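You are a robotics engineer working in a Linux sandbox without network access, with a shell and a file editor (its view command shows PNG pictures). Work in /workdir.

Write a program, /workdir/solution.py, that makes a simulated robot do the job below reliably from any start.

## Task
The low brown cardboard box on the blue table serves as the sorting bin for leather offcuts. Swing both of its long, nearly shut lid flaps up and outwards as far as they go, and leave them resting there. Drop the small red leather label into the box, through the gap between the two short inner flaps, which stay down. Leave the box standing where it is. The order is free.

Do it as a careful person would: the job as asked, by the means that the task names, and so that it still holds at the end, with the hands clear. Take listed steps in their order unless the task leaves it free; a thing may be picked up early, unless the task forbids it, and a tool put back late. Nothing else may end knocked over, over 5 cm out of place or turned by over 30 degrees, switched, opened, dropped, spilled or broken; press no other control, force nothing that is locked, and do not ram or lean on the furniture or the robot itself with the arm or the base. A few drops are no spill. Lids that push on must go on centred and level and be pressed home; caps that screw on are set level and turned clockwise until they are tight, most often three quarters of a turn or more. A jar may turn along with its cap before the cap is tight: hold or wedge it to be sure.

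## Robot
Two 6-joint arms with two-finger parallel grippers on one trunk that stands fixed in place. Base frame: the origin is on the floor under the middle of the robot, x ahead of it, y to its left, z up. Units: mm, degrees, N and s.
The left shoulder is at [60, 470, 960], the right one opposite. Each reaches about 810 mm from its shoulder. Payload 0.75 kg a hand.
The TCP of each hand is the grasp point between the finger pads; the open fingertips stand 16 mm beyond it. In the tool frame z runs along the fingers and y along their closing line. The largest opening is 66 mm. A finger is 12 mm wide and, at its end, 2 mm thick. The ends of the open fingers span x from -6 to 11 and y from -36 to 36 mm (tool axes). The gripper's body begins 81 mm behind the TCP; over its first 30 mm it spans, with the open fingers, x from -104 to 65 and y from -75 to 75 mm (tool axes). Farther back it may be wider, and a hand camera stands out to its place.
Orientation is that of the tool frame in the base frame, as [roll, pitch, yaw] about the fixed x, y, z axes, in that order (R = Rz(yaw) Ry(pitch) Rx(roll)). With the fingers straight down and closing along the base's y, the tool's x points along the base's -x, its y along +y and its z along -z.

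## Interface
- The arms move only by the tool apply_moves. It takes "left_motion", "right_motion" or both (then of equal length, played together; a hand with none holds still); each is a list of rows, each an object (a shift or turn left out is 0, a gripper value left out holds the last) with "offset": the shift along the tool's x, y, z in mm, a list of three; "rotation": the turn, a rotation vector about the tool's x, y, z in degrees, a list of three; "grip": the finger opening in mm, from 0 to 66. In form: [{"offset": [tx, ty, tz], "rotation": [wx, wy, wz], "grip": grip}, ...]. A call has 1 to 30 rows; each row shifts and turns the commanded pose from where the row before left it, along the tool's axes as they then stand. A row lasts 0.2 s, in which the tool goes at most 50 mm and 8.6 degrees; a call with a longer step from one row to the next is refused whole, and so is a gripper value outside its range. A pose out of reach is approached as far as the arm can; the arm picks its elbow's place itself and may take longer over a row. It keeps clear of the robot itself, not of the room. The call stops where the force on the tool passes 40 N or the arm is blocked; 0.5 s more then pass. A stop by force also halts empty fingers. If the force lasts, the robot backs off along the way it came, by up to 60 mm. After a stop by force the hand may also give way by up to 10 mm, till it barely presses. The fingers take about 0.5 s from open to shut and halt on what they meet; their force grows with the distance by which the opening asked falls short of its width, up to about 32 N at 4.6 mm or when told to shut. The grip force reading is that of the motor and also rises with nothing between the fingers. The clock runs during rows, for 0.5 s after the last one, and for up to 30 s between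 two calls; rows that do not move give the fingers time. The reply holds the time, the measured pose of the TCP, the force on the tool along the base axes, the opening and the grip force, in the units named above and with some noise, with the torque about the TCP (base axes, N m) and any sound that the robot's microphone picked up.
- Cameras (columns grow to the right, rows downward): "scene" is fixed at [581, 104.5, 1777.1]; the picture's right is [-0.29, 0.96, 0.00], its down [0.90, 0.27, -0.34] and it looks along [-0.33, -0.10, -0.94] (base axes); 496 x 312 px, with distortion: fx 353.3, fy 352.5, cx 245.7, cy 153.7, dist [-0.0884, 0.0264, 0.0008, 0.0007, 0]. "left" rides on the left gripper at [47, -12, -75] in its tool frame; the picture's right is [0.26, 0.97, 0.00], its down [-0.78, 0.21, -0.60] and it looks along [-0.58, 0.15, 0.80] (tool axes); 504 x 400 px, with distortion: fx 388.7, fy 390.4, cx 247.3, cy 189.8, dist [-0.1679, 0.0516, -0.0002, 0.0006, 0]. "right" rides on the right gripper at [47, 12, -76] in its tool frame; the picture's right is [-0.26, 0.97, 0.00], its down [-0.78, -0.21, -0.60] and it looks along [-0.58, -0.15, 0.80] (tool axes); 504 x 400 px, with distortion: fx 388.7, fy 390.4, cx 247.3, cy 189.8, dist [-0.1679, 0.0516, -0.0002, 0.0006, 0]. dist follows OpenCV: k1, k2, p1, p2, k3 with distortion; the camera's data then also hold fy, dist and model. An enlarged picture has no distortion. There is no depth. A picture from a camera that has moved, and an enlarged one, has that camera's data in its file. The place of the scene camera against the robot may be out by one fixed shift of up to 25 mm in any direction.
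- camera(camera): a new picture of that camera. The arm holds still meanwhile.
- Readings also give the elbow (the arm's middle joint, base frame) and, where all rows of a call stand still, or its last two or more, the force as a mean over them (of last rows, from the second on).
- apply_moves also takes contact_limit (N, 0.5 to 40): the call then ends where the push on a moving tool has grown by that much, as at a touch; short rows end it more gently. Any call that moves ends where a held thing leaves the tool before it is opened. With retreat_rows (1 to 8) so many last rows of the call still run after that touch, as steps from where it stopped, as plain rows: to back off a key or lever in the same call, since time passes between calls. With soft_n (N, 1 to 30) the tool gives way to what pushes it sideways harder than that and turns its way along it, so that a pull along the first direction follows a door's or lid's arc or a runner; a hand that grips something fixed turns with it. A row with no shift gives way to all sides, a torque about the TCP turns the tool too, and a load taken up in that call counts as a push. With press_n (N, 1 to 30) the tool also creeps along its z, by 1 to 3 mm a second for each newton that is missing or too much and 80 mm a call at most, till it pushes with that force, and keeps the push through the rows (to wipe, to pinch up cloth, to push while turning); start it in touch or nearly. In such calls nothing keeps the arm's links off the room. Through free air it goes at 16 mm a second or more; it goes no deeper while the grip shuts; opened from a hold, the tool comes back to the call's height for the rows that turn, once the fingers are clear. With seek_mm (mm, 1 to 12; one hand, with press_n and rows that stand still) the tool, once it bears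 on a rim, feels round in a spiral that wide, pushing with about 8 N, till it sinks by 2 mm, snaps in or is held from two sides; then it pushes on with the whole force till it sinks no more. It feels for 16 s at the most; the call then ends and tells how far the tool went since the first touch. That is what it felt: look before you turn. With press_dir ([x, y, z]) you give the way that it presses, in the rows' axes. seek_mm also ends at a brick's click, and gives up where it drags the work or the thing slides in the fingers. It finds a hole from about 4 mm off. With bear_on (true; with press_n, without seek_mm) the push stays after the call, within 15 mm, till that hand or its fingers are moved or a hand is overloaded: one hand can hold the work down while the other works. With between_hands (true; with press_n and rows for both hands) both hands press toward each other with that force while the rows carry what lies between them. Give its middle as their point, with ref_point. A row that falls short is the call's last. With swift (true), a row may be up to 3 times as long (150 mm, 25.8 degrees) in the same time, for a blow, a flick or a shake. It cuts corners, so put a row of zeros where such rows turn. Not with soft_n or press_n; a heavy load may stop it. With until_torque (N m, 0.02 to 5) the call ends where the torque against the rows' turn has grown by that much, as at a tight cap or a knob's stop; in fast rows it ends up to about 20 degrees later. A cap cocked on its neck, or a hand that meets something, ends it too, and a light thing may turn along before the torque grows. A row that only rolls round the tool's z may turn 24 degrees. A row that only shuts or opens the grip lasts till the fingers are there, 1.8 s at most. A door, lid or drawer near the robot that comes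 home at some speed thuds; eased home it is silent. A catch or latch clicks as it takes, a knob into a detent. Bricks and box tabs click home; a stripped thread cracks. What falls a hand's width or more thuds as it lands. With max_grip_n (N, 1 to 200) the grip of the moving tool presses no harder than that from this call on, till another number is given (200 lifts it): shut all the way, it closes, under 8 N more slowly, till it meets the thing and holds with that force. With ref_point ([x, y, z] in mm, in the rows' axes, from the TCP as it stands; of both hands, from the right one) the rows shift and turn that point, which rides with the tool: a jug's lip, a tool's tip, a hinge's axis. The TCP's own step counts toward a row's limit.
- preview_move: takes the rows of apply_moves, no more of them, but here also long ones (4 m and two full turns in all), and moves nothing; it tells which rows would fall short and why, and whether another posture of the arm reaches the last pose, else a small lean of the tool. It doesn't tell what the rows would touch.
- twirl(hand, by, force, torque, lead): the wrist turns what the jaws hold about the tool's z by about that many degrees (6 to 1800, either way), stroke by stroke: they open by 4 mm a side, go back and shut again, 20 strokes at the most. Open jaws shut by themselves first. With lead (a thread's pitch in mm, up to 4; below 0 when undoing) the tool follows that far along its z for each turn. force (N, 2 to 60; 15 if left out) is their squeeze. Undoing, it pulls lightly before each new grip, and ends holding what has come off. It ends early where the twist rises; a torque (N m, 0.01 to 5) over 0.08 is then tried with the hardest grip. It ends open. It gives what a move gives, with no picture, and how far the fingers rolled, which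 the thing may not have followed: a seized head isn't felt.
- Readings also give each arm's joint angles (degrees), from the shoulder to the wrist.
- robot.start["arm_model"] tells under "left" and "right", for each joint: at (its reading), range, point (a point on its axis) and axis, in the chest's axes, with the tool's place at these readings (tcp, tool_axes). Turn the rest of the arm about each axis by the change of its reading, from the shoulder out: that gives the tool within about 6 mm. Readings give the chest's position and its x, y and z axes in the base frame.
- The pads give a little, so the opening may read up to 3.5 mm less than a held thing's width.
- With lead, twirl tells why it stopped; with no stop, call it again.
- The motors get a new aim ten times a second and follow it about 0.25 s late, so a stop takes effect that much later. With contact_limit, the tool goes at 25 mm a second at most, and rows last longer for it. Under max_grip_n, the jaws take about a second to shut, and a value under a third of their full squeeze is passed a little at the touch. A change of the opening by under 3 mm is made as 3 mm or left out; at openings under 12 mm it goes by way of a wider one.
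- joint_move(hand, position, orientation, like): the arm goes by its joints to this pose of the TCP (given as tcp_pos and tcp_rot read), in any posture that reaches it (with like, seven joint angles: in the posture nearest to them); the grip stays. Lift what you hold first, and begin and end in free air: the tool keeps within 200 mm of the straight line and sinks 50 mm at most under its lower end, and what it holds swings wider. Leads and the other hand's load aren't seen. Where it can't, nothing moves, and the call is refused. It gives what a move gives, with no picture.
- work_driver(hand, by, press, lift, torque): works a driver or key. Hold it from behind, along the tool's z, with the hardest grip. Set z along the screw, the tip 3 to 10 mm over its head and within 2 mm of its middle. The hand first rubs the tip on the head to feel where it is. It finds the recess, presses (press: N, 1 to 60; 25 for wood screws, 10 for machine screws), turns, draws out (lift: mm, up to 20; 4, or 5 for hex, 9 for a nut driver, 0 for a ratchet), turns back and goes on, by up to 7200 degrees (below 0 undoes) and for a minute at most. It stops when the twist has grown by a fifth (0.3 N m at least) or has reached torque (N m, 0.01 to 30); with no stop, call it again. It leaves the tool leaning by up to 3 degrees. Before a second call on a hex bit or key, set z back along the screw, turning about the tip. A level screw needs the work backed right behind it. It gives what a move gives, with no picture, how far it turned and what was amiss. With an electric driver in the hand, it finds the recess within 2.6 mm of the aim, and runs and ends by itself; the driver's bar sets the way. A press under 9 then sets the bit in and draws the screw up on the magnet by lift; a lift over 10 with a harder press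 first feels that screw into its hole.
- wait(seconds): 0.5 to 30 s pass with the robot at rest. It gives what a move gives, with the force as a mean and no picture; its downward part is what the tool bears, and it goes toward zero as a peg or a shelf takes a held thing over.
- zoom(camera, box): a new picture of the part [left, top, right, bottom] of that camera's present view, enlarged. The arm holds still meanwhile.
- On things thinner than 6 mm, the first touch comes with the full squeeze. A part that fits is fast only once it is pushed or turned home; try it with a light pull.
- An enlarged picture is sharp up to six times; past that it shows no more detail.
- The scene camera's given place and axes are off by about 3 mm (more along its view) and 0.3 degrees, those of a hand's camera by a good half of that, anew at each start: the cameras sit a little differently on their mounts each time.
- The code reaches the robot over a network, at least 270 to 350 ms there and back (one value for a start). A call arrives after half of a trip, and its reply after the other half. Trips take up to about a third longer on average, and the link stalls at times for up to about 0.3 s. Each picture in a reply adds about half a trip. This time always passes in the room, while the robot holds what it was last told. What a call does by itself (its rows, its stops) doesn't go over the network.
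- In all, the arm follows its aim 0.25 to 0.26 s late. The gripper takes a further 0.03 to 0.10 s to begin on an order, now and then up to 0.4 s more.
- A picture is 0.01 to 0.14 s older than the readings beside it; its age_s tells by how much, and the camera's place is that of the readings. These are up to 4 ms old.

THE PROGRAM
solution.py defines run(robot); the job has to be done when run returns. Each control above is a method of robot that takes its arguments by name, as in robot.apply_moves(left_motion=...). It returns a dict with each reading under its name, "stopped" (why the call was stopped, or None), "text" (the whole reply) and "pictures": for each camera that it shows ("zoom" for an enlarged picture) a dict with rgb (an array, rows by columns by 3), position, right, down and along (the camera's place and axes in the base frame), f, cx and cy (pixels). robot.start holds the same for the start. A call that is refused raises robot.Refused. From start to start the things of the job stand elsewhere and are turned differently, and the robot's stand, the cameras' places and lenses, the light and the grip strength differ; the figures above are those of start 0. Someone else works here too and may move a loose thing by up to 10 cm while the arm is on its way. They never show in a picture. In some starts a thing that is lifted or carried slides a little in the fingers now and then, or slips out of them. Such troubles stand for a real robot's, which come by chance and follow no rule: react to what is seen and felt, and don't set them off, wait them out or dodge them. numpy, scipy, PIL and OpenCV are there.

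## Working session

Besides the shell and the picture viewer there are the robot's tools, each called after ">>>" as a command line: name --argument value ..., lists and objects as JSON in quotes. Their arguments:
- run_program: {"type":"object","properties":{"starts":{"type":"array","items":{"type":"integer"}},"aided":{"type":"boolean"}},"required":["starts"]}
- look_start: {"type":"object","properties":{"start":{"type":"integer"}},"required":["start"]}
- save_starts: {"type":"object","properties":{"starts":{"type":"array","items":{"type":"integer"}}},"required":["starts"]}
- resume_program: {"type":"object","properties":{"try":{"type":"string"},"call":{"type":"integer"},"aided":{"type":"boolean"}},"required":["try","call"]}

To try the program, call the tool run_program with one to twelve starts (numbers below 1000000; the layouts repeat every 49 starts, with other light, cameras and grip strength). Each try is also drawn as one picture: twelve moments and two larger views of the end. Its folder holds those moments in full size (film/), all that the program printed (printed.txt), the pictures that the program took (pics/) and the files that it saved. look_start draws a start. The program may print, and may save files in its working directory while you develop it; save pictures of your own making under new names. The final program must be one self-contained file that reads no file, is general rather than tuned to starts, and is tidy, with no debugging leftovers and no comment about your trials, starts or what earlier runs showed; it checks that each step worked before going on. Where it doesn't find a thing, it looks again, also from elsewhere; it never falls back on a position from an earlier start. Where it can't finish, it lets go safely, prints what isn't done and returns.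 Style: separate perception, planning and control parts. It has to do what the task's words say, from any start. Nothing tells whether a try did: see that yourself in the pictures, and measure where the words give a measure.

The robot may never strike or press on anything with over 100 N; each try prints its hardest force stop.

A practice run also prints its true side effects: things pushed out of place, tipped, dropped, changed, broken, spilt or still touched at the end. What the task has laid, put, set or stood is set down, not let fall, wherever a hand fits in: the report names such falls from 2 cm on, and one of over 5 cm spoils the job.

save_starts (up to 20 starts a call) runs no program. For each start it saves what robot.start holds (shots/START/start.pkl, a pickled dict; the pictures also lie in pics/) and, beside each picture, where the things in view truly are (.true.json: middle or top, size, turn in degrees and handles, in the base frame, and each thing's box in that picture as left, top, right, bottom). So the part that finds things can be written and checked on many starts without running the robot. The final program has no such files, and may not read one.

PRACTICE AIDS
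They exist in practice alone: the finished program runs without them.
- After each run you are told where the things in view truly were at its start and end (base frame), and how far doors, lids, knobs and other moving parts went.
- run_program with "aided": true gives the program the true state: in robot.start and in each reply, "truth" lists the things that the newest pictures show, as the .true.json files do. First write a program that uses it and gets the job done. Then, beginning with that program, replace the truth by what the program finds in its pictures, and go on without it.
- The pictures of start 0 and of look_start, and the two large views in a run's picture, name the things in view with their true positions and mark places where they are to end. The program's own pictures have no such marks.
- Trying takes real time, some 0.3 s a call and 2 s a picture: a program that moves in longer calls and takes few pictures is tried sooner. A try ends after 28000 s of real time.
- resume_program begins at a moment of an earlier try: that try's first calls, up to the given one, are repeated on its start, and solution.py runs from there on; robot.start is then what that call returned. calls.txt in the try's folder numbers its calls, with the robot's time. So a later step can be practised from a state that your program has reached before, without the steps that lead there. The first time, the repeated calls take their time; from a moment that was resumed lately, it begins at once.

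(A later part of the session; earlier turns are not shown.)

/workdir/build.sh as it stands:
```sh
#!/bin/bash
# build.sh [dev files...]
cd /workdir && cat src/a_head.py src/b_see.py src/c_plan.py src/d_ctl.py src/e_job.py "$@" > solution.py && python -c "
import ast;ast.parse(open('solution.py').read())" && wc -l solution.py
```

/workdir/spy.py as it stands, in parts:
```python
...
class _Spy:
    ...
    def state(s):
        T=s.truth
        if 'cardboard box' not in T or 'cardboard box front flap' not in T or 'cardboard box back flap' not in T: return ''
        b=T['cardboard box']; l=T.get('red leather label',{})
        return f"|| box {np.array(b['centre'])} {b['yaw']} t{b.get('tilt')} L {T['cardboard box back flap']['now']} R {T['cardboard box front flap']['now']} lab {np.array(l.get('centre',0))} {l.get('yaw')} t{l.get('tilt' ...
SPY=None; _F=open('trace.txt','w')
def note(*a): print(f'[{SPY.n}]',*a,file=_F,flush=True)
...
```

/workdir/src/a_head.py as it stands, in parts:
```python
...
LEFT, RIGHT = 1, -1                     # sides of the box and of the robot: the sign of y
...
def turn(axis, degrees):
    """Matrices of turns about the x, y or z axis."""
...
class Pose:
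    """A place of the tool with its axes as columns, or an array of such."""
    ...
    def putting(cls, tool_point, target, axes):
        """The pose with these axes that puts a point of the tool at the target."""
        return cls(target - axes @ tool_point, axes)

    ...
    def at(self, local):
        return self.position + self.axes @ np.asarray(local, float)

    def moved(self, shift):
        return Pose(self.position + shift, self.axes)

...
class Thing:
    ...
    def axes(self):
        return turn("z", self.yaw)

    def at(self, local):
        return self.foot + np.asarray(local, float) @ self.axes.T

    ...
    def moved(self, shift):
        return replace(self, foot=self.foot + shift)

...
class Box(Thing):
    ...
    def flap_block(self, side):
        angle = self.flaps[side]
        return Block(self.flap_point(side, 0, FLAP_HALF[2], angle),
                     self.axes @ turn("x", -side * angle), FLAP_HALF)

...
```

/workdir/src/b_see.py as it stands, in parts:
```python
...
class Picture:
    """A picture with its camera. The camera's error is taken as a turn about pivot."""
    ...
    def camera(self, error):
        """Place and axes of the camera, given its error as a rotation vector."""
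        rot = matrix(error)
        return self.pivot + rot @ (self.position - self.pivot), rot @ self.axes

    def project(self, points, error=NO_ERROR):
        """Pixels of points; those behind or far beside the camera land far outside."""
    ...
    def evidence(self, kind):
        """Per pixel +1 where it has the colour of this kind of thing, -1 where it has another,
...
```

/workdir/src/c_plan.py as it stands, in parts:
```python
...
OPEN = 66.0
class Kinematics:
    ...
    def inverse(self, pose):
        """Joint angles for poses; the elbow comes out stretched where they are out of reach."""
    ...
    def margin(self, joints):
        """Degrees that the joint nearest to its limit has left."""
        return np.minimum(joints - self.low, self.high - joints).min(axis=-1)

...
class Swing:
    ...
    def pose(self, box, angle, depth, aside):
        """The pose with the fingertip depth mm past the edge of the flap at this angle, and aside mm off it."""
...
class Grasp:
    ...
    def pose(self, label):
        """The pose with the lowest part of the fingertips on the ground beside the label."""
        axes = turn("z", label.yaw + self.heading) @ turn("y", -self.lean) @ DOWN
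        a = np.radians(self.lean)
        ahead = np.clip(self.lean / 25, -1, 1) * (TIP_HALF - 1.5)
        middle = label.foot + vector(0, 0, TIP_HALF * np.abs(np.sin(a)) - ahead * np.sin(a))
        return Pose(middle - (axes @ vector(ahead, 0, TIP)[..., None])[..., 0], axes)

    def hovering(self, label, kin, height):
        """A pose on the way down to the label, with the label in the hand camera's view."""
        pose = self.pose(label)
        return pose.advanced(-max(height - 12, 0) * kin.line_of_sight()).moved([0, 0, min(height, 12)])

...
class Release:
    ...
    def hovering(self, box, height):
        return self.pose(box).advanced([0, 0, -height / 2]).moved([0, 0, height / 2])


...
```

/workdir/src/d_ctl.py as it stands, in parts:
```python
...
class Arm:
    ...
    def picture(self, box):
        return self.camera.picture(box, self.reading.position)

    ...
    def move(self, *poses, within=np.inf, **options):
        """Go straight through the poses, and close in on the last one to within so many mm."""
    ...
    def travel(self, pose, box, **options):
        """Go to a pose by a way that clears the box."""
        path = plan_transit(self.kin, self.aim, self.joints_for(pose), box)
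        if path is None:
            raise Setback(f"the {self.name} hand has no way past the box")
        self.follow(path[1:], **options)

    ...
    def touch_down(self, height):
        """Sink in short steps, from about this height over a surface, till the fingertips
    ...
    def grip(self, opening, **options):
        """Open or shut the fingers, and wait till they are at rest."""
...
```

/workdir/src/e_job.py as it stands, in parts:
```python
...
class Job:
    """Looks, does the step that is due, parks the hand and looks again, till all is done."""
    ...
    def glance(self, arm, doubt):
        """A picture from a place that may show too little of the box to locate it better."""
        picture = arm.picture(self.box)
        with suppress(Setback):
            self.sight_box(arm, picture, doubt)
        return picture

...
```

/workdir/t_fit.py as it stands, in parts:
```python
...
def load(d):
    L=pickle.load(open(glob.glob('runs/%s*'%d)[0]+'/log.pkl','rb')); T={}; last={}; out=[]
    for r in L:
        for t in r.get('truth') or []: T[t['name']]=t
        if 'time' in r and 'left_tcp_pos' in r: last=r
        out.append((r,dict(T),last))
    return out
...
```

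>>> run_program --starts '[1,6,10,13,15,20]' --aided true

```text
start 1: the program ran to its end; ended at 123 s after 72 calls; force stops 0; side effects: none; picture: runs/015_start1/film.png
truly, at the start (base frame, mm): cardboard box front flap middle [470.0, -53.0, 947.0], turned to -60.3 degrees (shut -90.0, open 60.0); cardboard box back flap middle [470.0, 86.0, 947.0], turned to -60.3 degrees (shut -90.0, open 60.0); red leather label middle [458.0, -293.0, 821.0], turned 8.0 degrees; cardboard box middle [470.0, 17.0, 866.0], turned 0.0 degrees; cardboard box left flap middle [379.0, 17.0, 912.0], turned to -90.0 degrees (shut -90.0, open 60.0); cardboard box right flap middle [561.0, 17.0, 912.0], turned to -90.0 degrees (shut -90.0, open 60.0)
truly, at the end (base frame, mm): cardboard box front flap middle [470.0, -50.0, 944.0], turned to -63.2 degrees (shut -90.0, open 60.0); cardboard box back flap middle [470.0, 192.0, 947.0], turned to 60.0 degrees (shut -90.0, open 60.0); red leather label middle [539.0, -138.0, 821.0], turned 179.0 degrees; cardboard box middle [470.0, 18.0, 866.0], turned 0.0 degrees; eraser middle [640.0, 507.0, 826.0], turned -55.0 degrees
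truly, parts that move: cardboard box front flap turns from -90 (shut) to 60 (open) degrees: -60.3 at the start, -63.2 to -60.3 on the way, -63.2 at the end; cardboard box back flap turns from -90 (shut) to 60 (open) degrees: -60.3 at the start, -60.3 to 60 on the way, 60 at the end; cardboard box left flap turns from -90 (shut) to 60 (open) degrees: -90 at the start, -90 to -90 on the way, -90 at the end; cardboard box right flap turns from -90 (shut) to 60 (open) degrees: -90 at the start, -90 to -90 on the way, -90 at the end; shavings box slides from 0 (shut) to 40 (open) mm: 0 at the start, 0 to 0 on the way, 0 at the end
Setback: the label is not where it was.
Setback: injected slip.
Not done: the right flap is not fully open; the label has not been seen in the box.

start 6: the program ran to its end; ended at 97 s after 67 calls; force stops 0; side effects: none; picture: runs/015_start6/film.png
truly, at the start (base frame, mm): cardboard box front flap middle [499.0, -113.0, 947.0], turned to -60.3 degrees (shut -90.0, open 60.0); cardboard box back flap middle [525.0, 23.0, 947.0], turned to -60.3 degrees (shut -90.0, open 60.0); red leather label middle [500.0, -314.0, 821.0], turned -92.0 degrees; cardboard box middle [512.0, -45.0, 866.0], turned -11.0 degrees; cardboard box left flap middle [423.0, -28.0, 912.0], turned to -90.0 degrees (shut -90.0, open 60.0); cardboard box right flap middle [601.0, -62.0, 912.0], turned to -90.0 degrees (shut -90.0, open 60.0); eraser middle [690.0, 479.0, 826.0], turned -55.0 degrees
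truly, at the end (base frame, mm): cardboard box front flap middle [499.0, -112.0, 947.0], turned to -60.6 degrees (shut -90.0, open 60.0); cardboard box back flap middle [545.0, 127.0, 947.0], turned to 60.0 degrees (shut -90.0, open 60.0); red leather label middle [631.0, -420.0, 821.0], turned 28.0 degrees; cardboard box middle [512.0, -44.0, 866.0], turned -11.0 degrees
truly, parts that move: cardboard box front flap turns from -90 (shut) to 60 (open) degrees: -60.3 at the start, -60.6 to -60.3 on the way, -60.6 at the end; cardboard box back flap turns from -90 (shut) to 60 (open) degrees: -60.3 at the start, -60.3 to 60 on the way, 60 at the end; cardboard box left flap turns from -90 (shut) to 60 (open) degrees: -90 at the start, -90 to -90 on the way, -90 at the end; cardboard box right flap turns from -90 (shut) to 60 (open) degrees: -90 at the start, -90 to -90 on the way, -90 at the end; sharpener crank turns from 0 (shut) to 360 (open) degrees: 0 at the start, 0 to 0 on the way, 0 at the end; shavings box slides from 0 (shut) to 40 (open) mm: 0 at the start, 0 to 0 on the way, 0 at the end
Setback: injected slip.
Not done: the right flap is not fully open; the label has not been seen in the box.

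start 10: the program ran to its end; ended at 135 s after 83 calls; force stops 0; side effects: none; picture: runs/015_start10/film.png
truly, at the start (base frame, mm): cardboard box front flap middle [468.0, -68.0, 947.0], turned to -60.3 degrees (shut -90.0, open 60.0); cardboard box back flap middle [468.0, 70.0, 947.0], turned to -60.3 degrees (shut -90.0, open 60.0); red leather label middle [453.0, -285.0, 821.0], turned 72.0 degrees; cardboard box middle [468.0, 1.0, 866.0], turned 0.0 degrees; cardboard box left flap middle [377.0, 1.0, 912.0], turned to -90.0 degrees (shut -90.0, open 60.0); cardboard box right flap middle [559.0, 1.0, 912.0], turned to -90.0 degrees (shut -90.0, open 60.0)
truly, at the end (base frame, mm): cardboard box front flap middle [467.0, -67.0, 947.0], turned to -60.6 degrees (shut -90.0, open 60.0); cardboard box back flap middle [469.0, 177.0, 947.0], turned to 60.0 degrees (shut -90.0, open 60.0); red leather label middle [432.0, -217.0, 821.0], turned 99.0 degrees; cardboard box middle [468.0, 2.0, 866.0], turned 0.0 degrees; eraser middle [640.0, 476.0, 826.0], turned -55.0 degrees
truly, parts that move: cardboard box front flap turns from -90 (shut) to 60 (open) degrees: -60.3 at the start, -60.6 to -60.3 on the way, -60.6 at the end; cardboard box back flap turns from -90 (shut) to 60 (open) degrees: -60.3 at the start, -60.3 to 60 on the way, 60 at the end; cardboard box left flap turns from -90 (shut) to 60 (open) degrees: -90 at the start, -90 to -90 on the way, -90 at the end; cardboard box right flap turns from -90 (shut) to 60 (open) degrees: -90 at the start, -90 to -90 on the way, -90 at the end; sharpener crank turns from 0 (shut) to 360 (open) degrees: 0 at the start, 0 to 0 on the way, 0 at the end; shavings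 box slides from 0 (shut) to 40 (open) mm: 0 at the start, 0 to 0 on the way, 0 at the end
Setback: the right arm stopped early: stopped in row 5 (right hand): the held thing left the tool; the commanded pose is now the measured one.
Setback: the right arm stopped early: stopped in row 30 (right hand): the held thing left the tool; the commanded pose is now the measured one.
Not done: the right flap is not fully open; the label has not been seen in the box.

start 13: the program ran to its end; ended at 94 s after 59 calls; force stops 0; side effects: none; picture: runs/015_start13/film.png
truly, at the start (base frame, mm): cardboard box front flap middle [470.0, -164.0, 947.0], turned to -60.3 degrees (shut -90.0, open 60.0); cardboard box back flap middle [470.0, -26.0, 947.0], turned to -60.3 degrees (shut -90.0, open 60.0); red leather label middle [460.0, -352.0, 821.0], turned 59.0 degrees; cardboard box middle [470.0, -95.0, 866.0], turned 0.0 degrees; cardboard box left flap middle [379.0, -95.0, 912.0], turned to -90.0 degrees (shut -90.0, open 60.0); cardboard box right flap middle [561.0, -95.0, 912.0], turned to -90.0 degrees (shut -90.0, open 60.0); eraser middle [640.0, 395.0, 826.0], turned -55.0 degrees; red pattern weight middle [626.0, 696.0, 847.0], turned -90.0 degrees
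truly, at the end (base frame, mm): cardboard box front flap middle [469.0, -164.0, 947.0], turned to -60.9 degrees (shut -90.0, open 60.0); cardboard box back flap middle [470.0, 80.0, 947.0], turned to 60.0 degrees (shut -90.0, open 60.0); red leather label middle [425.0, -253.0, 821.0], turned 28.0 degrees; cardboard box middle [470.0, -94.0, 866.0], turned 0.0 degrees
truly, parts that move: cardboard box front flap turns from -90 (shut) to 60 (open) degrees: -60.3 at the start, -60.9 to -60.3 on the way, -60.9 at the end; cardboard box back flap turns from -90 (shut) to 60 (open) degrees: -60.3 at the start, -60.3 to 60 on the way, 60 at the end; cardboard box left flap turns from -90 (shut) to 60 (open) degrees: -90 at the start, -90 to -90 on the way, -90 at the end; cardboard box right flap turns from -90 (shut) to 60 (open) degrees: -90 at the start, -90 to -90 on the way, -90 at the end; shavings box slides from 0 (shut) to 40 (open) mm: 0 at the start, 0 to 0 on the way, 0 at the end
Setback: injected slip.
Not done: the right flap is not fully open; the label has not been seen in the box.

start 15: the program ran to its end; ended at 112 s after 69 calls; force stops 0; side effects: none; picture: runs/015_start15/film.png
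truly, at the start (base frame, mm): cardboard box front flap middle [470.0, -213.0, 947.0], turned to -60.3 degrees (shut -90.0, open 60.0); cardboard box back flap middle [470.0, -74.0, 947.0], turned to -60.3 degrees (shut -90.0, open 60.0); red leather label middle [455.0, -424.0, 821.0], turned 108.0 degrees; cardboard box middle [470.0, -143.0, 866.0], turned 0.0 degrees; cardboard box left flap middle [379.0, -143.0, 912.0], turned to -90.0 degrees (shut -90.0, open 60.0); cardboard box right flap middle [561.0, -143.0, 912.0], turned to -90.0 degrees (shut -90.0, open 60.0)
truly, at the end (base frame, mm): cardboard box front flap middle [470.0, -210.0, 944.0], turned to -63.4 degrees (shut -90.0, open 60.0); cardboard box back flap middle [470.0, 32.0, 947.0], turned to 60.0 degrees (shut -90.0, open 60.0); red leather label middle [542.0, -350.0, 821.0], turned -19.0 degrees; cardboard box middle [470.0, -143.0, 866.0], turned 0.0 degrees; red pattern weight middle [627.0, 645.0, 847.0], turned -90.0 degrees; pattern sheet middle [366.0, 814.0, 820.0], its own corners [[343.0, 1043.0, 820.0], [216.0, 642.0, 816.0], [382.0, 588.0, 820.0], [523.0, 984.0, 820.0]], 100% lying open; cardboard box left flap middle [379.0, -142.0, 913.0], turned to -90.0 degrees (shut -90.0, open 60.0)
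truly, parts that move: cardboard box front flap turns from -90 (shut) to 60 (open) degrees: -60.3 at the start, -63.4 to -60.3 on the way, -63.4 at the end; cardboard box back flap turns from -90 (shut) to 60 (open) degrees: -60.3 at the start, -60.3 to 60 on the way, 60 at the end; cardboard box left flap turns from -90 (shut) to 60 (open) degrees: -90 at the start, -90 to -90 on the way, -90 at the end; cardboard box right flap turns from -90 (shut) to 60 (open) degrees: -90 at the start, -90 to -90 on the way, -90 at the end; shavings box slides from 0 (shut) to 40 (open) mm: 0 at the start, 0 to 0 on the way, 0 at the end; sharpener crank turns from 0 (shut) to 360 (open) degrees: 0 at the start, 0 to 0 on the way, 0 at the end
Setback: the label is not where it was.
Setback: injected slip.
Not done: the right flap is not fully open; the label has not been seen in the box.

start 20: the program ran to its end; ended at 92 s after 64 calls; force stops 0; side effects: none; picture: runs/015_start20/film.png
truly, at the start (base frame, mm): cardboard box front flap middle [520.0, -237.0, 947.0], turned to -60.3 degrees (shut -90.0, open 60.0); cardboard box back flap middle [520.0, -99.0, 947.0], turned to -60.3 degrees (shut -90.0, open 60.0); red leather label middle [485.0, -384.0, 821.0], turned -85.0 degrees; cardboard box middle [520.0, -168.0, 866.0], turned 0.0 degrees; cardboard box left flap middle [429.0, -168.0, 912.0], turned to -90.0 degrees (shut -90.0, open 60.0); cardboard box right flap middle [611.0, -168.0, 912.0], turned to -90.0 degrees (shut -90.0, open 60.0); red pattern weight middle [676.0, 646.0, 847.0], turned -90.0 degrees
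truly, at the end (base frame, mm): cardboard box front flap middle [520.0, -237.0, 947.0], turned to -60.7 degrees (shut -90.0, open 60.0); cardboard box back flap middle [520.0, 7.0, 947.0], turned to 60.0 degrees (shut -90.0, open 60.0); red leather label middle [503.0, -324.0, 821.0], turned -123.0 degrees; cardboard box middle [520.0, -168.0, 866.0], turned 0.0 degrees; cardboard box left flap middle [429.0, -168.0, 913.0], turned to -90.0 degrees (shut -90.0, open 60.0); pattern sheet middle [416.0, 814.0, 820.0], its own corners [[393.0, 1043.0, 820.0], [266.0, 642.0, 816.0], [432.0, 588.0, 820.0], [573.0, 984.0, 820.0]], 100% lying open
truly, parts that move: cardboard box front flap turns from -90 (shut) to 60 (open) degrees: -60.3 at the start, -60.7 to -60.3 on the way, -60.7 at the end; cardboard box back flap turns from -90 (shut) to 60 (open) degrees: -60.3 at the start, -60.3 to 60 on the way, 60 at the end; cardboard box left flap turns from -90 (shut) to 60 (open) degrees: -90 at the start, -90 to -90 on the way, -90 at the end; cardboard box right flap turns from -90 (shut) to 60 (open) degrees: -90 at the start, -90 to -90 on the way, -90 at the end
Setback: the right arm stopped early: stopped in row 7 (right hand): the held thing left the tool; the commanded pose is now the measured one.
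Not done: the right flap is not fully open; the label has not been seen in the box.
```

```bash
cd /workdir && for d in runs/015*; do echo == $d; grep -E "INJECT|TRUE|!!|SURVEY" $d/trace.txt | cut -c1-260; done
```

```text
== runs/015_start1
[6] SURVEY [472.2   5.  822.8   0.1 -60.4 -60.5] [ 459.4 -305.4  822.8    9.4] shift [0. 0. 0.] || box [470.  17. 866.] 0.0 t0 L -60.3 R -60.3 lab [ 458. -293.  821.] 8.0 t0
[6]   TRUE label in box frame [ -14.5 -298.    -1.8] 0
[32] SURVEY [472.3  18.9 808.4  -0.1  58.3 -60.6] [ 459.6 -292.2  808.4    9.4] shift [  0.2  13.3 -13.6] || box [470.  18. 866.] 0.0 t0 L 60.0 R -60.6 lab [ 458. -293.  821.] 8.0 t0
[32]   TRUE label in box frame [ -14.  -311.9   12.6] 0
[41]   !! deliver_label the label is not where it was || box [470.  18. 866.] 0.0 t0 L 60.0 R -60.6 lab [ 526. -293.  821.] 9.0 t0
[43] SURVEY [472.4  18.8 807.8  -0.1  59.1 -60.8] [ 528.8 -291.4  807.8   10.5] shift [  0.2  13.3 -13.6] || box [470.  18. 866.] 0.0 t0 L 60.0 R -60.6 lab [ 526. -293.  821.] 9.0 t0
[43]   TRUE label in box frame [  54.  -311.8   13.2] 0
[65]   INJECT at [ -5.6 -28.5 220.9]
[70]   !! deliver_label injected slip || box [470.  18. 866.] 0.0 t0 L 60.0 R -63.2 lab [ 539. -138.  821.] 179.0 t180
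[72] SURVEY [472.4  18.8 807.4  -0.1  59.6 -63.4] [ 541.2 -136.   807.4   -0.4] shift [  0.2  13.3 -13.6] || box [470.  18. 866.] 0.0 t0 L 60.0 R -63.2 lab [ 539. -138.  821.] 179.0 t180
[72]   TRUE label in box frame [  66.7 -156.7   13.6] 180
== runs/015_start10
[6] SURVEY [470.4   6.1 814.3  -0.3 -60.1 -59.7] [ 453.2 -281.4  814.3   71.5] shift [0. 0. 0.] || box [468.   1. 866.] 0.0 t0 L -60.3 R -60.3 lab [ 453. -285.  821.] 72.0 t0
[6]   TRUE label in box frame [ -15.9 -291.2    6.7] 0
[36] SURVEY [470.1   2.6 817.1  -0.5  59.7 -60.6] [ 452.8 -285.7  817.1   70.6] shift [-0.2 -4.3  2.8] || box [468.   2. 866.] 0.0 t0 L 60.0 R -60.6 lab [ 453. -285.  821.] 72.0 t0
[36]   TRUE label in box frame [ -14.3 -287.7    3.9] 0
[54]   !! move the right arm stopped early: stopped in row 5 (right hand): the held thing left the tool; the commanded pose is now the measured one || box [468.   2. 866.] 0.0 t0 L 60.0 R -60.6 lab [ 441. -301.  821.] 72.0 t0
[56]   !! deliver_label the right arm stopped early: stopped in row 5 (right hand): the held thing left the tool; the commanded pose is now the measured one || box [468.   2. 866.] 0.0 t0 L 60.0 R -60.6 lab [ 441. -301.  821.] 72.0 t0
[58] SURVEY [470.    2.7 817.2  -0.6  59.6 -60.3] [ 440.8 -301.7  817.2   73.7] shift [-0.2 -4.3  2.8] || box [468.   2. 866.] 0.0 t0 L 60.0 R -60.6 lab [ 441. -301.  821.] 72.0 t0
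[58]   TRUE label in box frame [ -26.1 -304.     3.8] 0
[81]   !! deliver_label the right arm stopped early: stopped in row 30 (right hand): the held thing left the tool; the commanded pose is now the measured one || box [468.   2. 866.] 0.0 t0 L 60.0 R -60.6 lab [ 432. -217.  821.] 99.0 t0
[83] SURVEY [470.    2.7 817.3  -0.6  59.6 -60.3] [ 432.  -218.   817.3  -86.9] shift [-0.2 -4.3  2.8] || box [468.   2. 866.] 0.0 t0 L 60.0 R -60.6 lab [ 432. -217.  821.] 99.0 t0
[83]   TRUE label in box frame [ -35.9 -220.     3.7] 0
== runs/015_start13
[6] SURVEY [456.2 -92.3 820.6   0.1 -59.8 -60.4] [ 444.9 -351.6  820.6   56.9] shift [0. 0. 0.] || box [470. -95. 866.] 0.0 t0 L -60.3 R -60.3 lab [ 460. -352.  821.] 59.0 t0
[6]   TRUE label in box frame [   3.6 -259.7    0.4] 0
[32] SURVEY [472.1 -93.  817.7  -0.1  59.8 -60.7] [ 461.7 -352.6  817.7   56.9] shift [16.9 -1.  -2.8] || box [470. -94. 866.] 0.0 t0 L 60.0 R -60.6 lab [ 460. -352.  821.] 59.0 t0
[32]   TRUE label in box frame [ -11.7 -259.1    3.3] 0
[52]   INJECT at [ 13.8 -87.4 203.9]
[57]   !! deliver_label injected slip || box [470. -94. 866.] 0.0 t0 L 60.0 R -60.9 lab [ 425. -253.  821.] 28.0 t180
[59] SURVEY [472.1 -93.  817.5  -0.1  59.8 -61. ] [ 425.6 -261.1  817.5   -3.1] shift [16.9 -1.  -2.8] || box [470. -94. 866.] 0.0 t0 L 60.0 R -60.9 lab [ 425. -253.  821.] 28.0 t180
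[59]   TRUE label in box frame [ -46.9 -160.1    3.5] 180
== runs/015_start15
[6] SURVEY [ 456.6 -143.4  826.6   -0.   -59.9  -60.4] [ 439.7 -426.8  826.6  -70. ] shift [0. 0. 0.] || box [ 470. -143.  866.] 0.0 t0 L -60.3 R -60.3 lab [ 455. -424.  821.] 108.0 t0
[6]   TRUE label in box frame [  -1.4 -280.6   -5.6] 0
[32] SURVEY [ 470.2 -144.5  822.5   -0.1   59.6  -60.7] [ 453.6 -428.2  822.5  -73.4] shift [13.7 -1.4 -3.5] || box [ 470. -143.  866.] 0.0 t0 L 60.0 R -60.6 lab [ 455. -424.  821.] 108.0 t0
[32]   TRUE label in box frame [ -14.5 -279.5   -1.5] 0
[39]   !! deliver_label the label is not where it was || box [ 470. -143.  866.] 0.0 t0 L 60.0 R -60.6 lab [ 430. -513.  821.] 106.0 t0
[41] SURVEY [ 470.2 -144.5  822.2   -0.1   59.7  -60.7] [ 428.7 -518.   822.2  -73.4] shift [13.7 -1.4 -3.5] || box [ 470. -143.  866.] 0.0 t0 L 60.0 R -60.6 lab [ 430. -513.  821.] 106.0 t0
[41]   TRUE label in box frame [ -39.3 -368.6   -1.2] 0
[62]   INJECT at [ 12.7 -17.4 211.3]
[67]   !! deliver_label injected slip || box [ 470. -143.  866.] 0.0 t0 L 60.0 R -63.4 lab [ 542. -350.  821.] -19.0 t180
[69] SURVEY [ 470.2 -144.5  822.    -0.1   59.9  -63.6] [ 540.9 -354.5  822.   -20.1] shift [13.7 -1.4 -3.5] || box [ 470. -143.  866.] 0.0 t0 L 60.0 R -63.4 lab [ 542. -350.  821.] -19.0 t180
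[69]   TRUE label in box frame [  72.3 -205.3   -1. ] 180
== runs/015_start20
[6] SURVEY [ 528.6 -154.   820.6   -0.   -60.8  -59.9] [ 491.7 -370.8  820.6  -83.6] shift [0. 0. 0.] || box [ 520. -168.  866.] 0.0 t0 L -60.3 R -60.3 lab [ 485. -384.  821.] -85.0 t0
[6]   TRUE label in box frame [ -43.5 -230.     0.4] 0
[38] SURVEY [ 519.7 -167.7  815.3   -0.    58.7  -60.3] [ 483.4 -384.3  815.3  -83.6] shift [ -8.3 -13.3  -4.8] || box [ 520. -168.  866.] 0.0 t0 L 60.0 R -60.7 lab [ 485. -384.  821.] -85.0 t0
[38]   TRUE label in box frame [ -34.6 -216.4    5.7] 0
[62]   !! deliver_label the right arm stopped early: stopped in row 7 (right hand): the held thing left the tool; the commanded pose is now the measured one || box [ 520. -168.  866.] 0.0 t0 L 60.0 R -60.7 lab [ 503. -324.  821.] -123.0 t180
[64] SURVEY [ 519.7 -167.6  815.1   -0.    58.7  -60.3] [ 498.6 -328.9  815.1   58.9] shift [ -8.3 -13.3  -4.8] || box [ 520. -168.  866.] 0.0 t0 L 60.0 R -60.7 lab [ 503. -324.  821.] -123.0 t180
[64]   TRUE label in box frame [ -16.7 -156.4    5.9] 180
== runs/015_start6
[6] SURVEY [522.1 -46.1 827.9 -10.8 -60.4 -60.1] [ 508.5 -317.5  827.9   87.1] shift [0. 0. 0.] || box [512. -45. 866.] -11.0 t0 L -60.3 R -60.3 lab [ 500. -314.  821.] -92.0 t0
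[6]   TRUE label in box frame [  28.4 -267.3   -6.9] 0
[36] SURVEY [512.7 -52.5 821.8 -11.   59.2 -60.4] [ 498.7 -324.   821.8   88.5] shift [-9.6 -6.4 -5.6] || box [512. -44. 866.] -11.0 t0 L 60.0 R -60.6 lab [ 500. -314.  821.] -92.0 t0
[36]   TRUE label in box frame [  37.6 -259.1   -0.8] 0
[60]   INJECT at [  24.2 -106.9  215.4]
[65]   !! deliver_label injected slip || box [512. -44. 866.] -11.0 t0 L 60.0 R -60.6 lab [ 631. -420.  821.] 28.0 t180
[67] SURVEY [512.7 -52.5 821.4 -11.   59.4 -60.5] [ 629.8 -430.6  821.4   28.2] shift [-9.6 -6.4 -5.6] || box [512. -44. 866.] -11.0 t0 L 60.0 R -60.6 lab [ 631. -420.  821.] 28.0 t180
[67]   TRUE label in box frame [ 186.5 -338.    -0.4] 180
```

```bash
cd /workdir && cat > x5.py <<'EOF'

# ---- development: lay the label gently on the ajar flap ----
def _drop(j,arm,grasp,origin):
    held=grasp.held(origin)
    arm.move(*[grasp.hovering(origin, arm.kin, h) for h in (12, 60,120)], pace=12)
    f=j.box.flap_block(RIGHT); n=f.axes[:,1]*np.sign(f.axes[2,1])
    tilt=j.box.axes@turn('x',30)@j.box.axes.T
    p=grasp.pose(origin)
    goal=lambda h: Pose.putting(held.centre,f.centre+j.box.axes@[-40,0,0]+n*h,tilt@p.axes)
    note('margin',arm.kin.margin(arm.kin.inverse(goal(8))))
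    arm.travel(goal(50),j.box,pace=22); j.glance(arm,8); arm.move(goal(10),pace=10,within=3); arm.picture(j.box)
    arm.grip(OPEN); arm.move(goal(70),pace=15); SPY.wait(seconds=5); arm.picture(j.box); note('LAID',SPY.state()); j.stop=True
Job.drop_label=_drop
_next=Job.next_step
def _next2(j):
    if getattr(j,'stop',False): return None
    return j.deliver_label
Job.next_step=_next2
globals()['plan_delivery']=plan_grasp
EOF
./build.sh spy.py x5.py
```

```text
1387 solution.py
```

>>> run_program --starts '[13,28,33]' --aided true

```text
start 13: the program ran to its end; ended at 85 s after 56 calls; force stops 0; side effects: none; picture: runs/016_start13/film.png
truly, at the start (base frame, mm): cardboard box front flap middle [470.0, -164.0, 947.0], turned to -60.3 degrees (shut -90.0, open 60.0); cardboard box back flap middle [470.0, -26.0, 947.0], turned to -60.3 degrees (shut -90.0, open 60.0); red leather label middle [460.0, -352.0, 821.0], turned 59.0 degrees; cardboard box middle [470.0, -95.0, 866.0], turned 0.0 degrees; cardboard box left flap middle [379.0, -95.0, 912.0], turned to -90.0 degrees (shut -90.0, open 60.0); cardboard box right flap middle [561.0, -95.0, 912.0], turned to -90.0 degrees (shut -90.0, open 60.0); eraser middle [640.0, 395.0, 826.0], turned -55.0 degrees; red pattern weight middle [626.0, 696.0, 847.0], turned -90.0 degrees
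truly, at the end (base frame, mm): cardboard box front flap middle [470.0, -164.0, 947.0], turned to -60.5 degrees (shut -90.0, open 60.0); cardboard box back flap middle [470.0, -26.0, 947.0], turned to -60.3 degrees (shut -90.0, open 60.0); red leather label middle [390.0, -250.0, 821.0], turned 114.0 degrees; cardboard box middle [470.0, -95.0, 866.0], turned 0.0 degrees
truly, parts that move: cardboard box front flap turns from -90 (shut) to 60 (open) degrees: -60.3 at the start, -60.5 to -60.3 on the way, -60.5 at the end; cardboard box back flap turns from -90 (shut) to 60 (open) degrees: -60.3 at the start, -60.3 to -60.3 on the way, -60.3 at the end; cardboard box left flap turns from -90 (shut) to 60 (open) degrees: -90 at the start, -90 to -90 on the way, -90 at the end; cardboard box right flap turns from -90 (shut) to 60 (open) degrees: -90 at the start, -90 to -90 on the way, -90 at the end; shavings box slides from 0 (shut) to 40 (open) mm: 0 at the start, 0 to 0 on the way, 0 at the end; sharpener crank turns from 0 (shut) to 360 (open) degrees: 0 at the start, 0 to 0 on the way, 0 at the end
Setback: the right arm stopped early: stopped in row 6 (right hand): the held thing left the tool; the commanded pose is now the measured one.
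Not done: the left flap is not fully open; the right flap is not fully open; the label has not been seen in the box.

start 28: the program ran to its end; ended at 173 s after 109 calls; force stops 0; side effects: none; picture: runs/016_start28/film.png
truly, at the start (base frame, mm): cardboard box front flap middle [470.0, -121.0, 947.0], turned to -60.3 degrees (shut -90.0, open 60.0); cardboard box back flap middle [470.0, 18.0, 947.0], turned to -60.3 degrees (shut -90.0, open 60.0); red leather label middle [463.0, -357.0, 821.0], turned -69.0 degrees; cardboard box middle [470.0, -51.0, 866.0], turned 0.0 degrees; cardboard box left flap middle [379.0, -51.0, 912.0], turned to -90.0 degrees (shut -90.0, open 60.0); cardboard box right flap middle [561.0, -51.0, 912.0], turned to -90.0 degrees (shut -90.0, open 60.0)
truly, at the end (base frame, mm): cardboard box front flap middle [470.0, -120.0, 947.0], turned to -60.4 degrees (shut -90.0, open 60.0); cardboard box back flap middle [470.0, 18.0, 947.0], turned to -60.3 degrees (shut -90.0, open 60.0); red leather label middle [511.0, -223.0, 821.0], turned -73.0 degrees; cardboard box middle [470.0, -51.0, 866.0], turned 0.0 degrees; eraser middle [640.0, 439.0, 826.0], turned -55.0 degrees; red pattern weight middle [627.0, 695.0, 847.0], turned -90.0 degrees
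truly, parts that move: cardboard box front flap turns from -90 (shut) to 60 (open) degrees: -60.3 at the start, -60.4 to -60.3 on the way, -60.4 at the end; cardboard box back flap turns from -90 (shut) to 60 (open) degrees: -60.3 at the start, -60.3 to -60.3 on the way, -60.3 at the end; cardboard box left flap turns from -90 (shut) to 60 (open) degrees: -90 at the start, -90 to -90 on the way, -90 at the end; cardboard box right flap turns from -90 (shut) to 60 (open) degrees: -90 at the start, -90 to -90 on the way, -90 at the end; shavings box slides from 0 (shut) to 40 (open) mm: 0 at the start, 0 to 0 on the way, 0 at the end; sharpener crank turns from 0 (shut) to 360 (open) degrees: 0 at the start, 0 to 0 on the way, 0 at the end
Setback: the right arm stopped early: stopped in row 13 (right hand): the held thing left the tool; the commanded pose is now the measured one.
Setback: the right arm stopped early: stopped in row 12 (right hand): the held thing left the tool; the commanded pose is now the measured one.
Setback: the right arm stopped early: stopped in row 5 (right hand): the held thing left the tool; the commanded pose is now the measured one.
Not done: the left flap is not fully open; the right flap is not fully open; the label has not been seen in the box.

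start 33: the program ran to its end; ended at 84 s after 58 calls; force stops 0; side effects: none; picture: runs/016_start33/film.png
truly, at the start (base frame, mm): cardboard box front flap middle [470.0, -139.0, 947.0], turned to -60.3 degrees (shut -90.0, open 60.0); cardboard box back flap middle [470.0, -1.0, 947.0], turned to -60.3 degrees (shut -90.0, open 60.0); red leather label middle [447.0, -415.0, 821.0], turned 168.0 degrees; cardboard box middle [470.0, -70.0, 866.0], turned 0.0 degrees; cardboard box left flap middle [379.0, -70.0, 912.0], turned to -90.0 degrees (shut -90.0, open 60.0); cardboard box right flap middle [561.0, -70.0, 912.0], turned to -90.0 degrees (shut -90.0, open 60.0); eraser middle [640.0, 420.0, 826.0], turned -55.0 degrees; red pattern weight middle [626.0, 646.0, 847.0], turned -90.0 degrees
truly, at the end (base frame, mm): cardboard box front flap middle [470.0, -139.0, 947.0], turned to -60.5 degrees (shut -90.0, open 60.0); cardboard box back flap middle [470.0, -1.0, 947.0], turned to -60.3 degrees (shut -90.0, open 60.0); red leather label middle [373.0, -266.0, 821.0], turned -180.0 degrees; cardboard box middle [470.0, -70.0, 866.0], turned 0.0 degrees; red pattern weight middle [626.0, 646.0, 847.0], turned -90.0 degrees; pattern sheet middle [366.0, 814.0, 820.0], its own corners [[343.0, 1043.0, 820.0], [216.0, 642.0, 816.0], [382.0, 588.0, 820.0], [523.0, 984.0, 820.0]], 100% lying open; eraser middle [640.0, 420.0, 826.0], turned -55.0 degrees
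truly, parts that move: cardboard box front flap turns from -90 (shut) to 60 (open) degrees: -60.3 at the start, -60.5 to -60.3 on the way, -60.5 at the end; cardboard box back flap turns from -90 (shut) to 60 (open) degrees: -60.3 at the start, -60.3 to -60.3 on the way, -60.3 at the end; cardboard box left flap turns from -90 (shut) to 60 (open) degrees: -90 at the start, -90 to -90 on the way, -90 at the end; cardboard box right flap turns from -90 (shut) to 60 (open) degrees: -90 at the start, -90 to -90 on the way, -90 at the end; shavings box slides from 0 (shut) to 40 (open) mm: 0 at the start, 0 to 0 on the way, 0 at the end; sharpener crank turns from 0 (shut) to 360 (open) degrees: 0 at the start, 0 to 0 on the way, 0 at the end
Setback: the right arm stopped early: stopped in row 4 (right hand): the held thing left the tool; the commanded pose is now the measured one.
Not done: the left flap is not fully open; the right flap is not fully open; the label has not been seen in the box.
```

```bash
cd /workdir && for d in runs/016*; do echo == $d; grep -E "LAID|margin|!! (move|travel|deliver)|grip" $d/trace.txt | cut -c1-240; done; grep -B3 -A3 "left the tool" runs/016_start28/trace.txt | cut -c1-200 | head -40
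```

```text
== runs/016_start13
[10]     move {'grip': np.float64(54.0)} miss [2.  0.1 1.8] F [-13.5, -4.1, 1.2]
[21]    grip (0,) 35.0 || box [470. -95. 866.] 0.0 t0 L -60.3 R -60.3 lab [ 462. -354.  822.] 59.0 t0
[22] margin 51.21204320703691
[26]   !! deliver_label the right arm stopped early: stopped in row 6 (right hand): the held thing left the tool; the commanded pose is now the measured one || box [470. -95. 866.] 0.0 t0 L -60.3 R -60.3 lab [ 421. -384.  821.] 53.0 t0
[32]     move {'grip': np.float64(54.0)} miss [ 0.  -0.1  0.7] F [-12.4, -3.7, 2.1]
[43]    grip (0,) 35.0 || box [470. -95. 866.] 0.0 t0 L -60.3 R -60.3 lab [ 421. -384.  822.] 53.0 t0
[44] margin 51.25883583424344
[49]    grip (66.0,) 66.0 || box [470. -95. 866.] 0.0 t0 L -60.3 R -60.4 lab [ 408. -194.  934.] 58.0 t30
[52] LAID || box [470. -95. 866.] 0.0 t0 L -60.3 R -60.5 lab [ 390. -250.  821.] 114.0 t0
== runs/016_start28
[13]     move {'grip': np.float64(54.0)} miss [-1.5 -1.4  0. ] F [3.2, 1.5, 5.7]
[26]    grip (0,) 35.0 || box [470. -51. 866.] 0.0 t0 L -60.3 R -60.3 lab [ 467. -357.  822.] -70.0 t0
[28]   !! move the right arm stopped early: stopped in row 13 (right hand): the held thing left the tool; the commanded pose is now the measured one || box [470. -51. 866.] 0.0 t0 L -60.3 R -60.3 lab [ 465. -316.  821.] -67.0 t0
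[30]   !! deliver_label the right arm stopped early: stopped in row 13 (right hand): the held thing left the tool; the commanded pose is now the measured one || box [470. -51. 866.] 0.0 t0 L -60.3 R -60.3 lab [ 465. -316.  821.] -67.0 t0
[36]     move {'grip': np.float64(54.0)} miss [ 2.   2.2 -0.2] F [2.9, 2.1, 6.1]
[49]    grip (0,) 35.0 || box [470. -51. 866.] 0.0 t0 L -60.3 R -60.3 lab [ 466. -315.  822.] -67.0 t0
[51]   !! move the right arm stopped early: stopped in row 12 (right hand): the held thing left the tool; the commanded pose is now the measured one || box [470. -51. 866.] 0.0 t0 L -60.3 R -60.3 lab [ 465. -281.  821.] -68.0 t0
[53]   !! deliver_label the right arm stopped early: stopped in row 12 (right hand): the held thing left the tool; the commanded pose is now the measured one || box [470. -51. 866.] 0.0 t0 L -60.3 R -60.3 lab [ 465. -281.  821.] -68.0 t0
[59]     move {'grip': np.float64(54.0)} miss [-3.1 -0.2  0.4] F [2.6, 2.0, 5.9]
[72]    grip (0,) 35.0 || box [470. -51. 866.] 0.0 t0 L -60.3 R -60.3 lab [ 468. -280.  822.] -68.0 t0
[73] margin 50.90471737386424
[77]   !! deliver_label the right arm stopped early: stopped in row 5 (right hand): the held thing left the tool; the commanded pose is now the measured one || box [470. -51. 866.] 0.0 t0 L -60.3 R -60.3 lab [ 468. -229.  821.] -69.0 t0
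[83]     move {'grip': np.float64(54.0)} miss [ 4.  -0.8  2.3] F [3.5, 0.2, 5.6]
[96]    grip (0,) 35.0 || box [470. -51. 866.] 0.0 t0 L -60.3 R -60.3 lab [ 463. -231.  822.] -68.0 t0
[97] margin 49.391448977385494
[102]    grip (66.0,) 66.0 || box [470. -51. 866.] 0.0 t0 L -60.3 R -60.4 lab [ 511. -223.  821.] -73.0 t0
[105] LAID || box [470. -51. 866.] 0.0 t0 L -60.3 R -60.4 lab [ 511. -223.  821.] -73.0 t0
== runs/016_start33
[10]     move {'grip': np.float64(54.0)} miss [ 1.7 -2.4  0.7] F [-12.9, -1.6, 1.2]
[22]    grip (0,) 35.0 || box [470. -70. 866.] 0.0 t0 L -60.3 R -60.3 lab [ 447. -415.  822.] 168.0 t0
[23] margin 51.55096432383911
[27]   !! deliver_label the right arm stopped early: stopped in row 4 (right hand): the held thing left the tool; the commanded pose is now the measured one || box [470. -70. 866.] 0.0 t0 L -60.3 R -60.3 lab [ 406. -393.  821.] 168.0 t0
[33]     move {'grip': np.float64(54.0)} miss [-0.5  2.6  0.6] F [-11.9, -2.7, 1.5]
[45]    grip (0,) 35.0 || box [470. -70. 866.] 0.0 t0 L -60.3 R -60.3 lab [ 405. -394.  822.] 168.0 t0
[46] margin 51.5797952224308
[51]    grip (66.0,) 66.0 || box [470. -70. 866.] 0.0 t0 L -60.3 R -60.5 lab [ 373. -266.  821.] -180.0 t0
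[54] LAID || box [470. -70. 866.] 0.0 t0 L -60.3 R -60.5 lab [ 373. -266.  821.] -180.0 t0
[17]     move {'within': 2.5, 'pace': 10} miss [ 0.8 -1.  -0.9] F [2.7, 1.5, 6.6]
[24]    touch from 11.1 [(849.1, 6.6), (846.1, 5.1), (843.7, 6.4), (840.4, 5.2), (837.9, 6.2), (837.1, 11.0), (837.0, 16.4), (837.0, 6.3)]
[26]    grip (0,) 35.0 || box [470. -51. 866.] 0.0 t0 L -60.3 R -60.3 lab [ 467. -357.  822.] -70.0 t0
[28]   !! move the right arm stopped early: stopped in row 13 (right hand): the held thing left the tool; the commanded pose is now the measured one || box [470. -51. 866.] 0.0 t0 L -60.3 R -60.3 lab 
[28]  done put_label_back None || box [470. -51. 866.] 0.0 t0 L -60.3 R -60.3 lab [ 465. -316.  821.] -67.0 t0
[30]   !! deliver_label the right arm stopped early: stopped in row 13 (right hand): the held thing left the tool; the commanded pose is now the measured one || box [470. -51. 866.] 0.0 t0 L -60.3 R -
[31]      fit [477.9 -55.7 826.2   0.1 -60.4 -60.2] d [-1.3  1.4 -0.1 -0.1] err [-0. -0. -0.] 232 0.99
[32]      fit [479.1 -57.1 827.    0.2 -60.2 -60.3] d [ 1.3 -1.4  0.7  0. ] err [-0. -0.  0.] 234 0.99
[32]    label [ 474.  -322.9  827.   -66.4]
--
[40]     move {'within': 2.5, 'pace': 10} miss [ 0.2 -0.4 -0.5] F [2.9, 1.9, 6.0]
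[47]    touch from 11.5 [(849.7, 6.0), (845.7, 5.0), (843.7, 6.0), (842.9, 5.6), (840.8, 6.0), (837.5, 7.7), (837.3, 12.0), (837.4, 1.1)]
[49]    grip (0,) 35.0 || box [470. -51. 866.] 0.0 t0 L -60.3 R -60.3 lab [ 466. -315.  822.] -67.0 t0
[51]   !! move the right arm stopped early: stopped in row 12 (right hand): the held thing left the tool; the commanded pose is now the measured one || box [470. -51. 866.] 0.0 t0 L -60.3 R -60.3 lab 
[51]  done put_label_back None || box [470. -51. 866.] 0.0 t0 L -60.3 R -60.3 lab [ 465. -281.  821.] -68.0 t0
[53]   !! deliver_label the right arm stopped early: stopped in row 12 (right hand): the held thing left the tool; the commanded pose is now the measured one || box [470. -51. 866.] 0.0 t0 L -60.3 R -
[54]      fit [477.9 -55.8 826.8   0.1 -60.5 -60.2] d [-1.3  1.3 -0.1 -0.1] err [-0.  0. -0.] 232 0.99
[55]      fit [479.1 -57.1 827.4   0.1 -60.2 -60.3] d [ 1.2 -1.3  0.6  0.1] err [-0. -0.  0.] 234 0.99
[55]    label [ 473.9 -288.2  827.4  -66.6]
--
[73]     move {'pace': 12} miss [ 0.9 -0.6  0.3] F [-0.5, -2.2, -9.0]
[73] margin 50.90471737386424
[75]  done put_label_back None || box [470. -51. 866.] 0.0 t0 L -60.3 R -60.3 lab [ 468. -229.  821.] -69.0 t0
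[77]   !! deliver_label the right arm stopped early: stopped in row 5 (right hand): the held thing left the tool; the commanded pose is now the measured one || box [470. -51. 866.] 0.0 t0 L -60.3 R -6
[78]      fit [477.9 -55.9 827.2   0.1 -60.5 -60.2] d [-1.2  1.3 -0.2 -0.1] err [-0.  0. -0.] 232 0.99
[79]      fit [479.1 -57.1 827.7   0.1 -60.3 -60.3] d [ 1.2 -1.3  0.5  0.1] err [-0. -0.  0.] 233 0.99
[79]    label [ 477.  -236.   827.7  -68.4]
```

```bash
cd /workdir && cat > t_slip.py <<'EOF'
from t_fit import *
import re
for d in sorted(sum([glob.glob('runs/%s*'%a) for a in sys.argv[1:]],[])):
    try: L=load(d[5:])
    except Exception as e: continue
    held=None
    for i,(r,T,last) in enumerate(L[1:],1):
        name,kw=r['call']
        if name=='apply_moves' and 'max_grip_n' in kw and 30<r['right_finger_gap']<58:
            held=dict(t=r['time'],p=np.array(r['right_tcp_pos']),F=kw['max_grip_n'],gap=r['right_finger_gap'],gf=r['right_gripper_force'],rot=r['right_tcp_rot'],rel=[],i=i); continue
        if held is None: continue
        if 'right' in r.get('pictures',{}) and name=='camera' and 'red leather label' in T:
            R=Rotation.from_euler('xyz',last['right_tcp_rot'],degrees=True).as_matrix()
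            held['rel'].append(((np.array(T['red leather label']['centre'])-last['right_tcp_pos'])@R).round(0))
        if name=='apply_moves':
            opened=any(x.get('grip',0)>30 for x in kw.get('right_motion',[]))
            if r['stopped'] or opened:
                R=Rotation.from_euler('xyz',held['rot'],degrees=True).as_matrix()
                print(d[5:],'[%d]'%held['i'],'F',held['F'],'gf %.0f gap %.1f'%(held['gf'],held['gap']),'tilt %2.0f'%np.degrees(np.arccos(-R[2,2])),'SLIP' if r['stopped'] else 'ok  ','t %.1f'%(r['time']-held['t']),'moved',(np.array(r['right_tcp_pos'])-held['p']).round(0),*held['rel'])
                held=None
EOF
python t_slip.py 01
```

```text
010_start15 [42] F 10 gf 8 gap 35.6 tilt  2 ok   t 24.6 moved [ 16. 337. 108.] [ 7.  0. 14.] [ 8.  1. 14.] [ 8.  1. 19.] [ 7.  0. 18.]
010_start35 [40] F 10 gf 8 gap 53.6 tilt 30 ok   t 18.2 moved [ 20. 256. 123.] [-5.  3. 13.] [-5.  3. 14.] [-6. -2. 18.] [-8. -2. 18.]
010_start37 [42] F 10 gf 10 gap 53.1 tilt 27 ok   t 15.4 moved [ 22. 236.  91.] [ 8.  4. 20.] [ 9.  4. 19.] [ 9. -4. 13.] [ 9. -6. 13.]
011_start0 [56] F 10.0 gf 9 gap 53.5 tilt  2 ok   t 19.2 moved [ 11. 281. 131.] [ 4. -1. 16.] [-6. 10.  7.] [-5. 11.  8.] [-5. 10.  7.]
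011_start35 [49] F 10.0 gf 9 gap 53.3 tilt 30 SLIP t 16.2 moved [ 13. 257. 116.] [ 9. -2. 16.] [10.  3. 20.] [10.  3. 20.]
013_start57 [85] F 10.0 gf 9 gap 53.4 tilt 35 SLIP t 3.1 moved [-42. -12.  33.]
013_start57 [108] F 10.0 gf 9 gap 35.4 tilt 34 ok   t 15.4 moved [  4. 246. 108.] [ 6.  1. 17.] [ 5. -1. 17.] [ 5. -1. 16.]
013_start94 [58] F 10.0 gf 8 gap 35.5 tilt  4 SLIP t 6.9 moved [-13. -20. 236.] [ 2.  1. 14.]
013_start94 [117] F 10.0 gf 8 gap 35.3 tilt 19 ok   t 13.6 moved [  3. 285. 118.] [-1.  2. 12.] [-5.  3. 12.] [-6.  5. 13.]
013_start97 [57] F 10.0 gf 9 gap 35.4 tilt  8 SLIP t 7.9 moved [ 30.  32. 229.] [-5.  3. 16.]
013_start97 [80] F 10.0 gf 8 gap 35.2 tilt 22 ok   t 17.7 moved [ 29. 273. 135.] [ 7.  1. 20.] [ 2. -0. 21.] [ 2. -0. 21.]
014_start35 [52] F 20.0 gf 17 gap 53.3 tilt 31 SLIP t 10.9 moved [ -5. 240. 172.] [-5.  2. 13.]
014_start49 [57] F 20.0 gf 19 gap 53.2 tilt  6 ok   t 18.1 moved [  9. 275. 127.] [ 1. -2. 15.] [-8. 10.  7.] [-8. 11.  8.]
014_start94 [57] F 20.0 gf 18 gap 35.0 tilt  4 SLIP t 21.9 moved [ -4. 281. 157.] [ 2.  1. 14.] [-0.  5. 10.]
014_start97 [81] F 20.0 gf 19 gap 34.9 tilt 42 ok   t 13.5 moved [ 46. 244. 113.] [-6. -4. 16.] [-6. -2. 17.] [-7. -3. 17.]
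015_start1 [47] F 20.0 gf 18 gap 35.0 tilt  2 ok   t 13.8 moved [ 20. 171. 200.] [ 3. -1. 15.]
015_start10 [52] F 20.0 gf 19 gap 35.0 tilt  2 SLIP t 3.6 moved [-15. -17.  50.]
015_start10 [74] F 20.0 gf 19 gap 35.0 tilt  3 SLIP t 13.2 moved [ 31. 164. 200.] [-0.  1. 14.]
015_start13 [47] F 20.0 gf 18 gap 35.0 tilt  2 ok   t 13.8 moved [ 20. 171. 200.] [ 3. -1. 15.]
015_start15 [58] F 20.0 gf 16 gap 35.2 tilt  2 ok   t 10.2 moved [ 52. 347. 213.] [-1. -0. 14.]
015_start20 [55] F 20.0 gf 19 gap 35.1 tilt  2 SLIP t 7.7 moved [  8.  63. 196.] [ 4. -0. 14.]
015_start6 [55] F 20.0 gf 20 gap 35.0 tilt  3 ok   t 14.8 moved [ 12. 143. 215.] [ 6.  1. 15.]
016_start13 [21] F 20.0 gf 19 gap 35.0 tilt  1 SLIP t 5.7 moved [-37.   7. 148.]
016_start13 [43] F 20.0 gf 19 gap 35.0 tilt  1 ok   t 12.7 moved [ -7. 209. 130.] [ 5.  1. 19.] [ 5.  1. 18.]
016_start28 [26] F 20.0 gf 19 gap 35.0 tilt  4 SLIP t 3.9 moved [-3. 50. 99.]
016_start28 [49] F 20.0 gf 19 gap 35.0 tilt  4 SLIP t 3.6 moved [-3. 44. 90.]
016_start28 [72] F 20.0 gf 18 gap 35.0 tilt  4 SLIP t 5.6 moved [ -7.  56. 154.]
016_start28 [96] F 20.0 gf 18 gap 35.0 tilt 24 ok   t 11.5 moved [-27.  93. 132.] [10.  7. 26.] [10.  8. 26.]
016_start33 [22] F 20.0 gf 22 gap 35.0 tilt  1 SLIP t 5.8 moved [-39.  37. 161.]
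016_start33 [45] F 20.0 gf 22 gap 35.0 tilt  2 ok   t 12.2 moved [ 15. 240. 136.] [ 1. -2. 17.] [ 1. -3. 18.]
```

```bash
cd /workdir && cat > x6.py <<'EOF'

# ---- development: watch the label in the fingers while it is lifted ----
def _drop(j,arm,grasp,origin):
    j.stop=True; held=grasp.held(origin)
    pic=arm.picture(j.box); c=pic.project(arm.pose.at(held.centre),arm.error)[0]; c=np.clip(c,[135,110],[368,289]).round().astype(int)
    fr=[int(v) for v in np.r_[c-[135,107],c+[135,107]]]
    def z(tag):
        p=Picture(SPY.zoom(camera=arm.name,box=fr)['pictures']['zoom']); p.gains=arm.camera.gains; m=p.evidence(Label)[0]>0.3
        yy,xx=np.nonzero(m); note('Z',tag,SPY.log[-2].get('time'),'px %.1f %.1f n %d'%(xx.mean(),yy.mean(),m.sum()),'gap',arm.gap,SPY.state().split('lab')[-1],arm.reading.position)
    z('start')
    for h in (4,8,14,20,30,40,55,70,85,100,120,140,160,180,200):
        arm.move(grasp.pose(origin).moved([0,0,h]),pace=12); z(h)
    for k in range(4):
        arm.move(grasp.pose(origin).moved([0,-60*(k%2==0),100]),pace=22); z('side')
    arm.move(grasp.hovering(origin,arm.kin,12),pace=12); z('down'); arm.touch_down(12); arm.grip(grasp.opening)
Job.drop_label=_drop
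def _next2(j):
    if getattr(j,'stop',False): return None
    return j.deliver_label
Job.next_step=_next2
globals()['plan_delivery']=plan_grasp
EOF
./build.sh spy.py x6.py
```

```text
1389 solution.py
```

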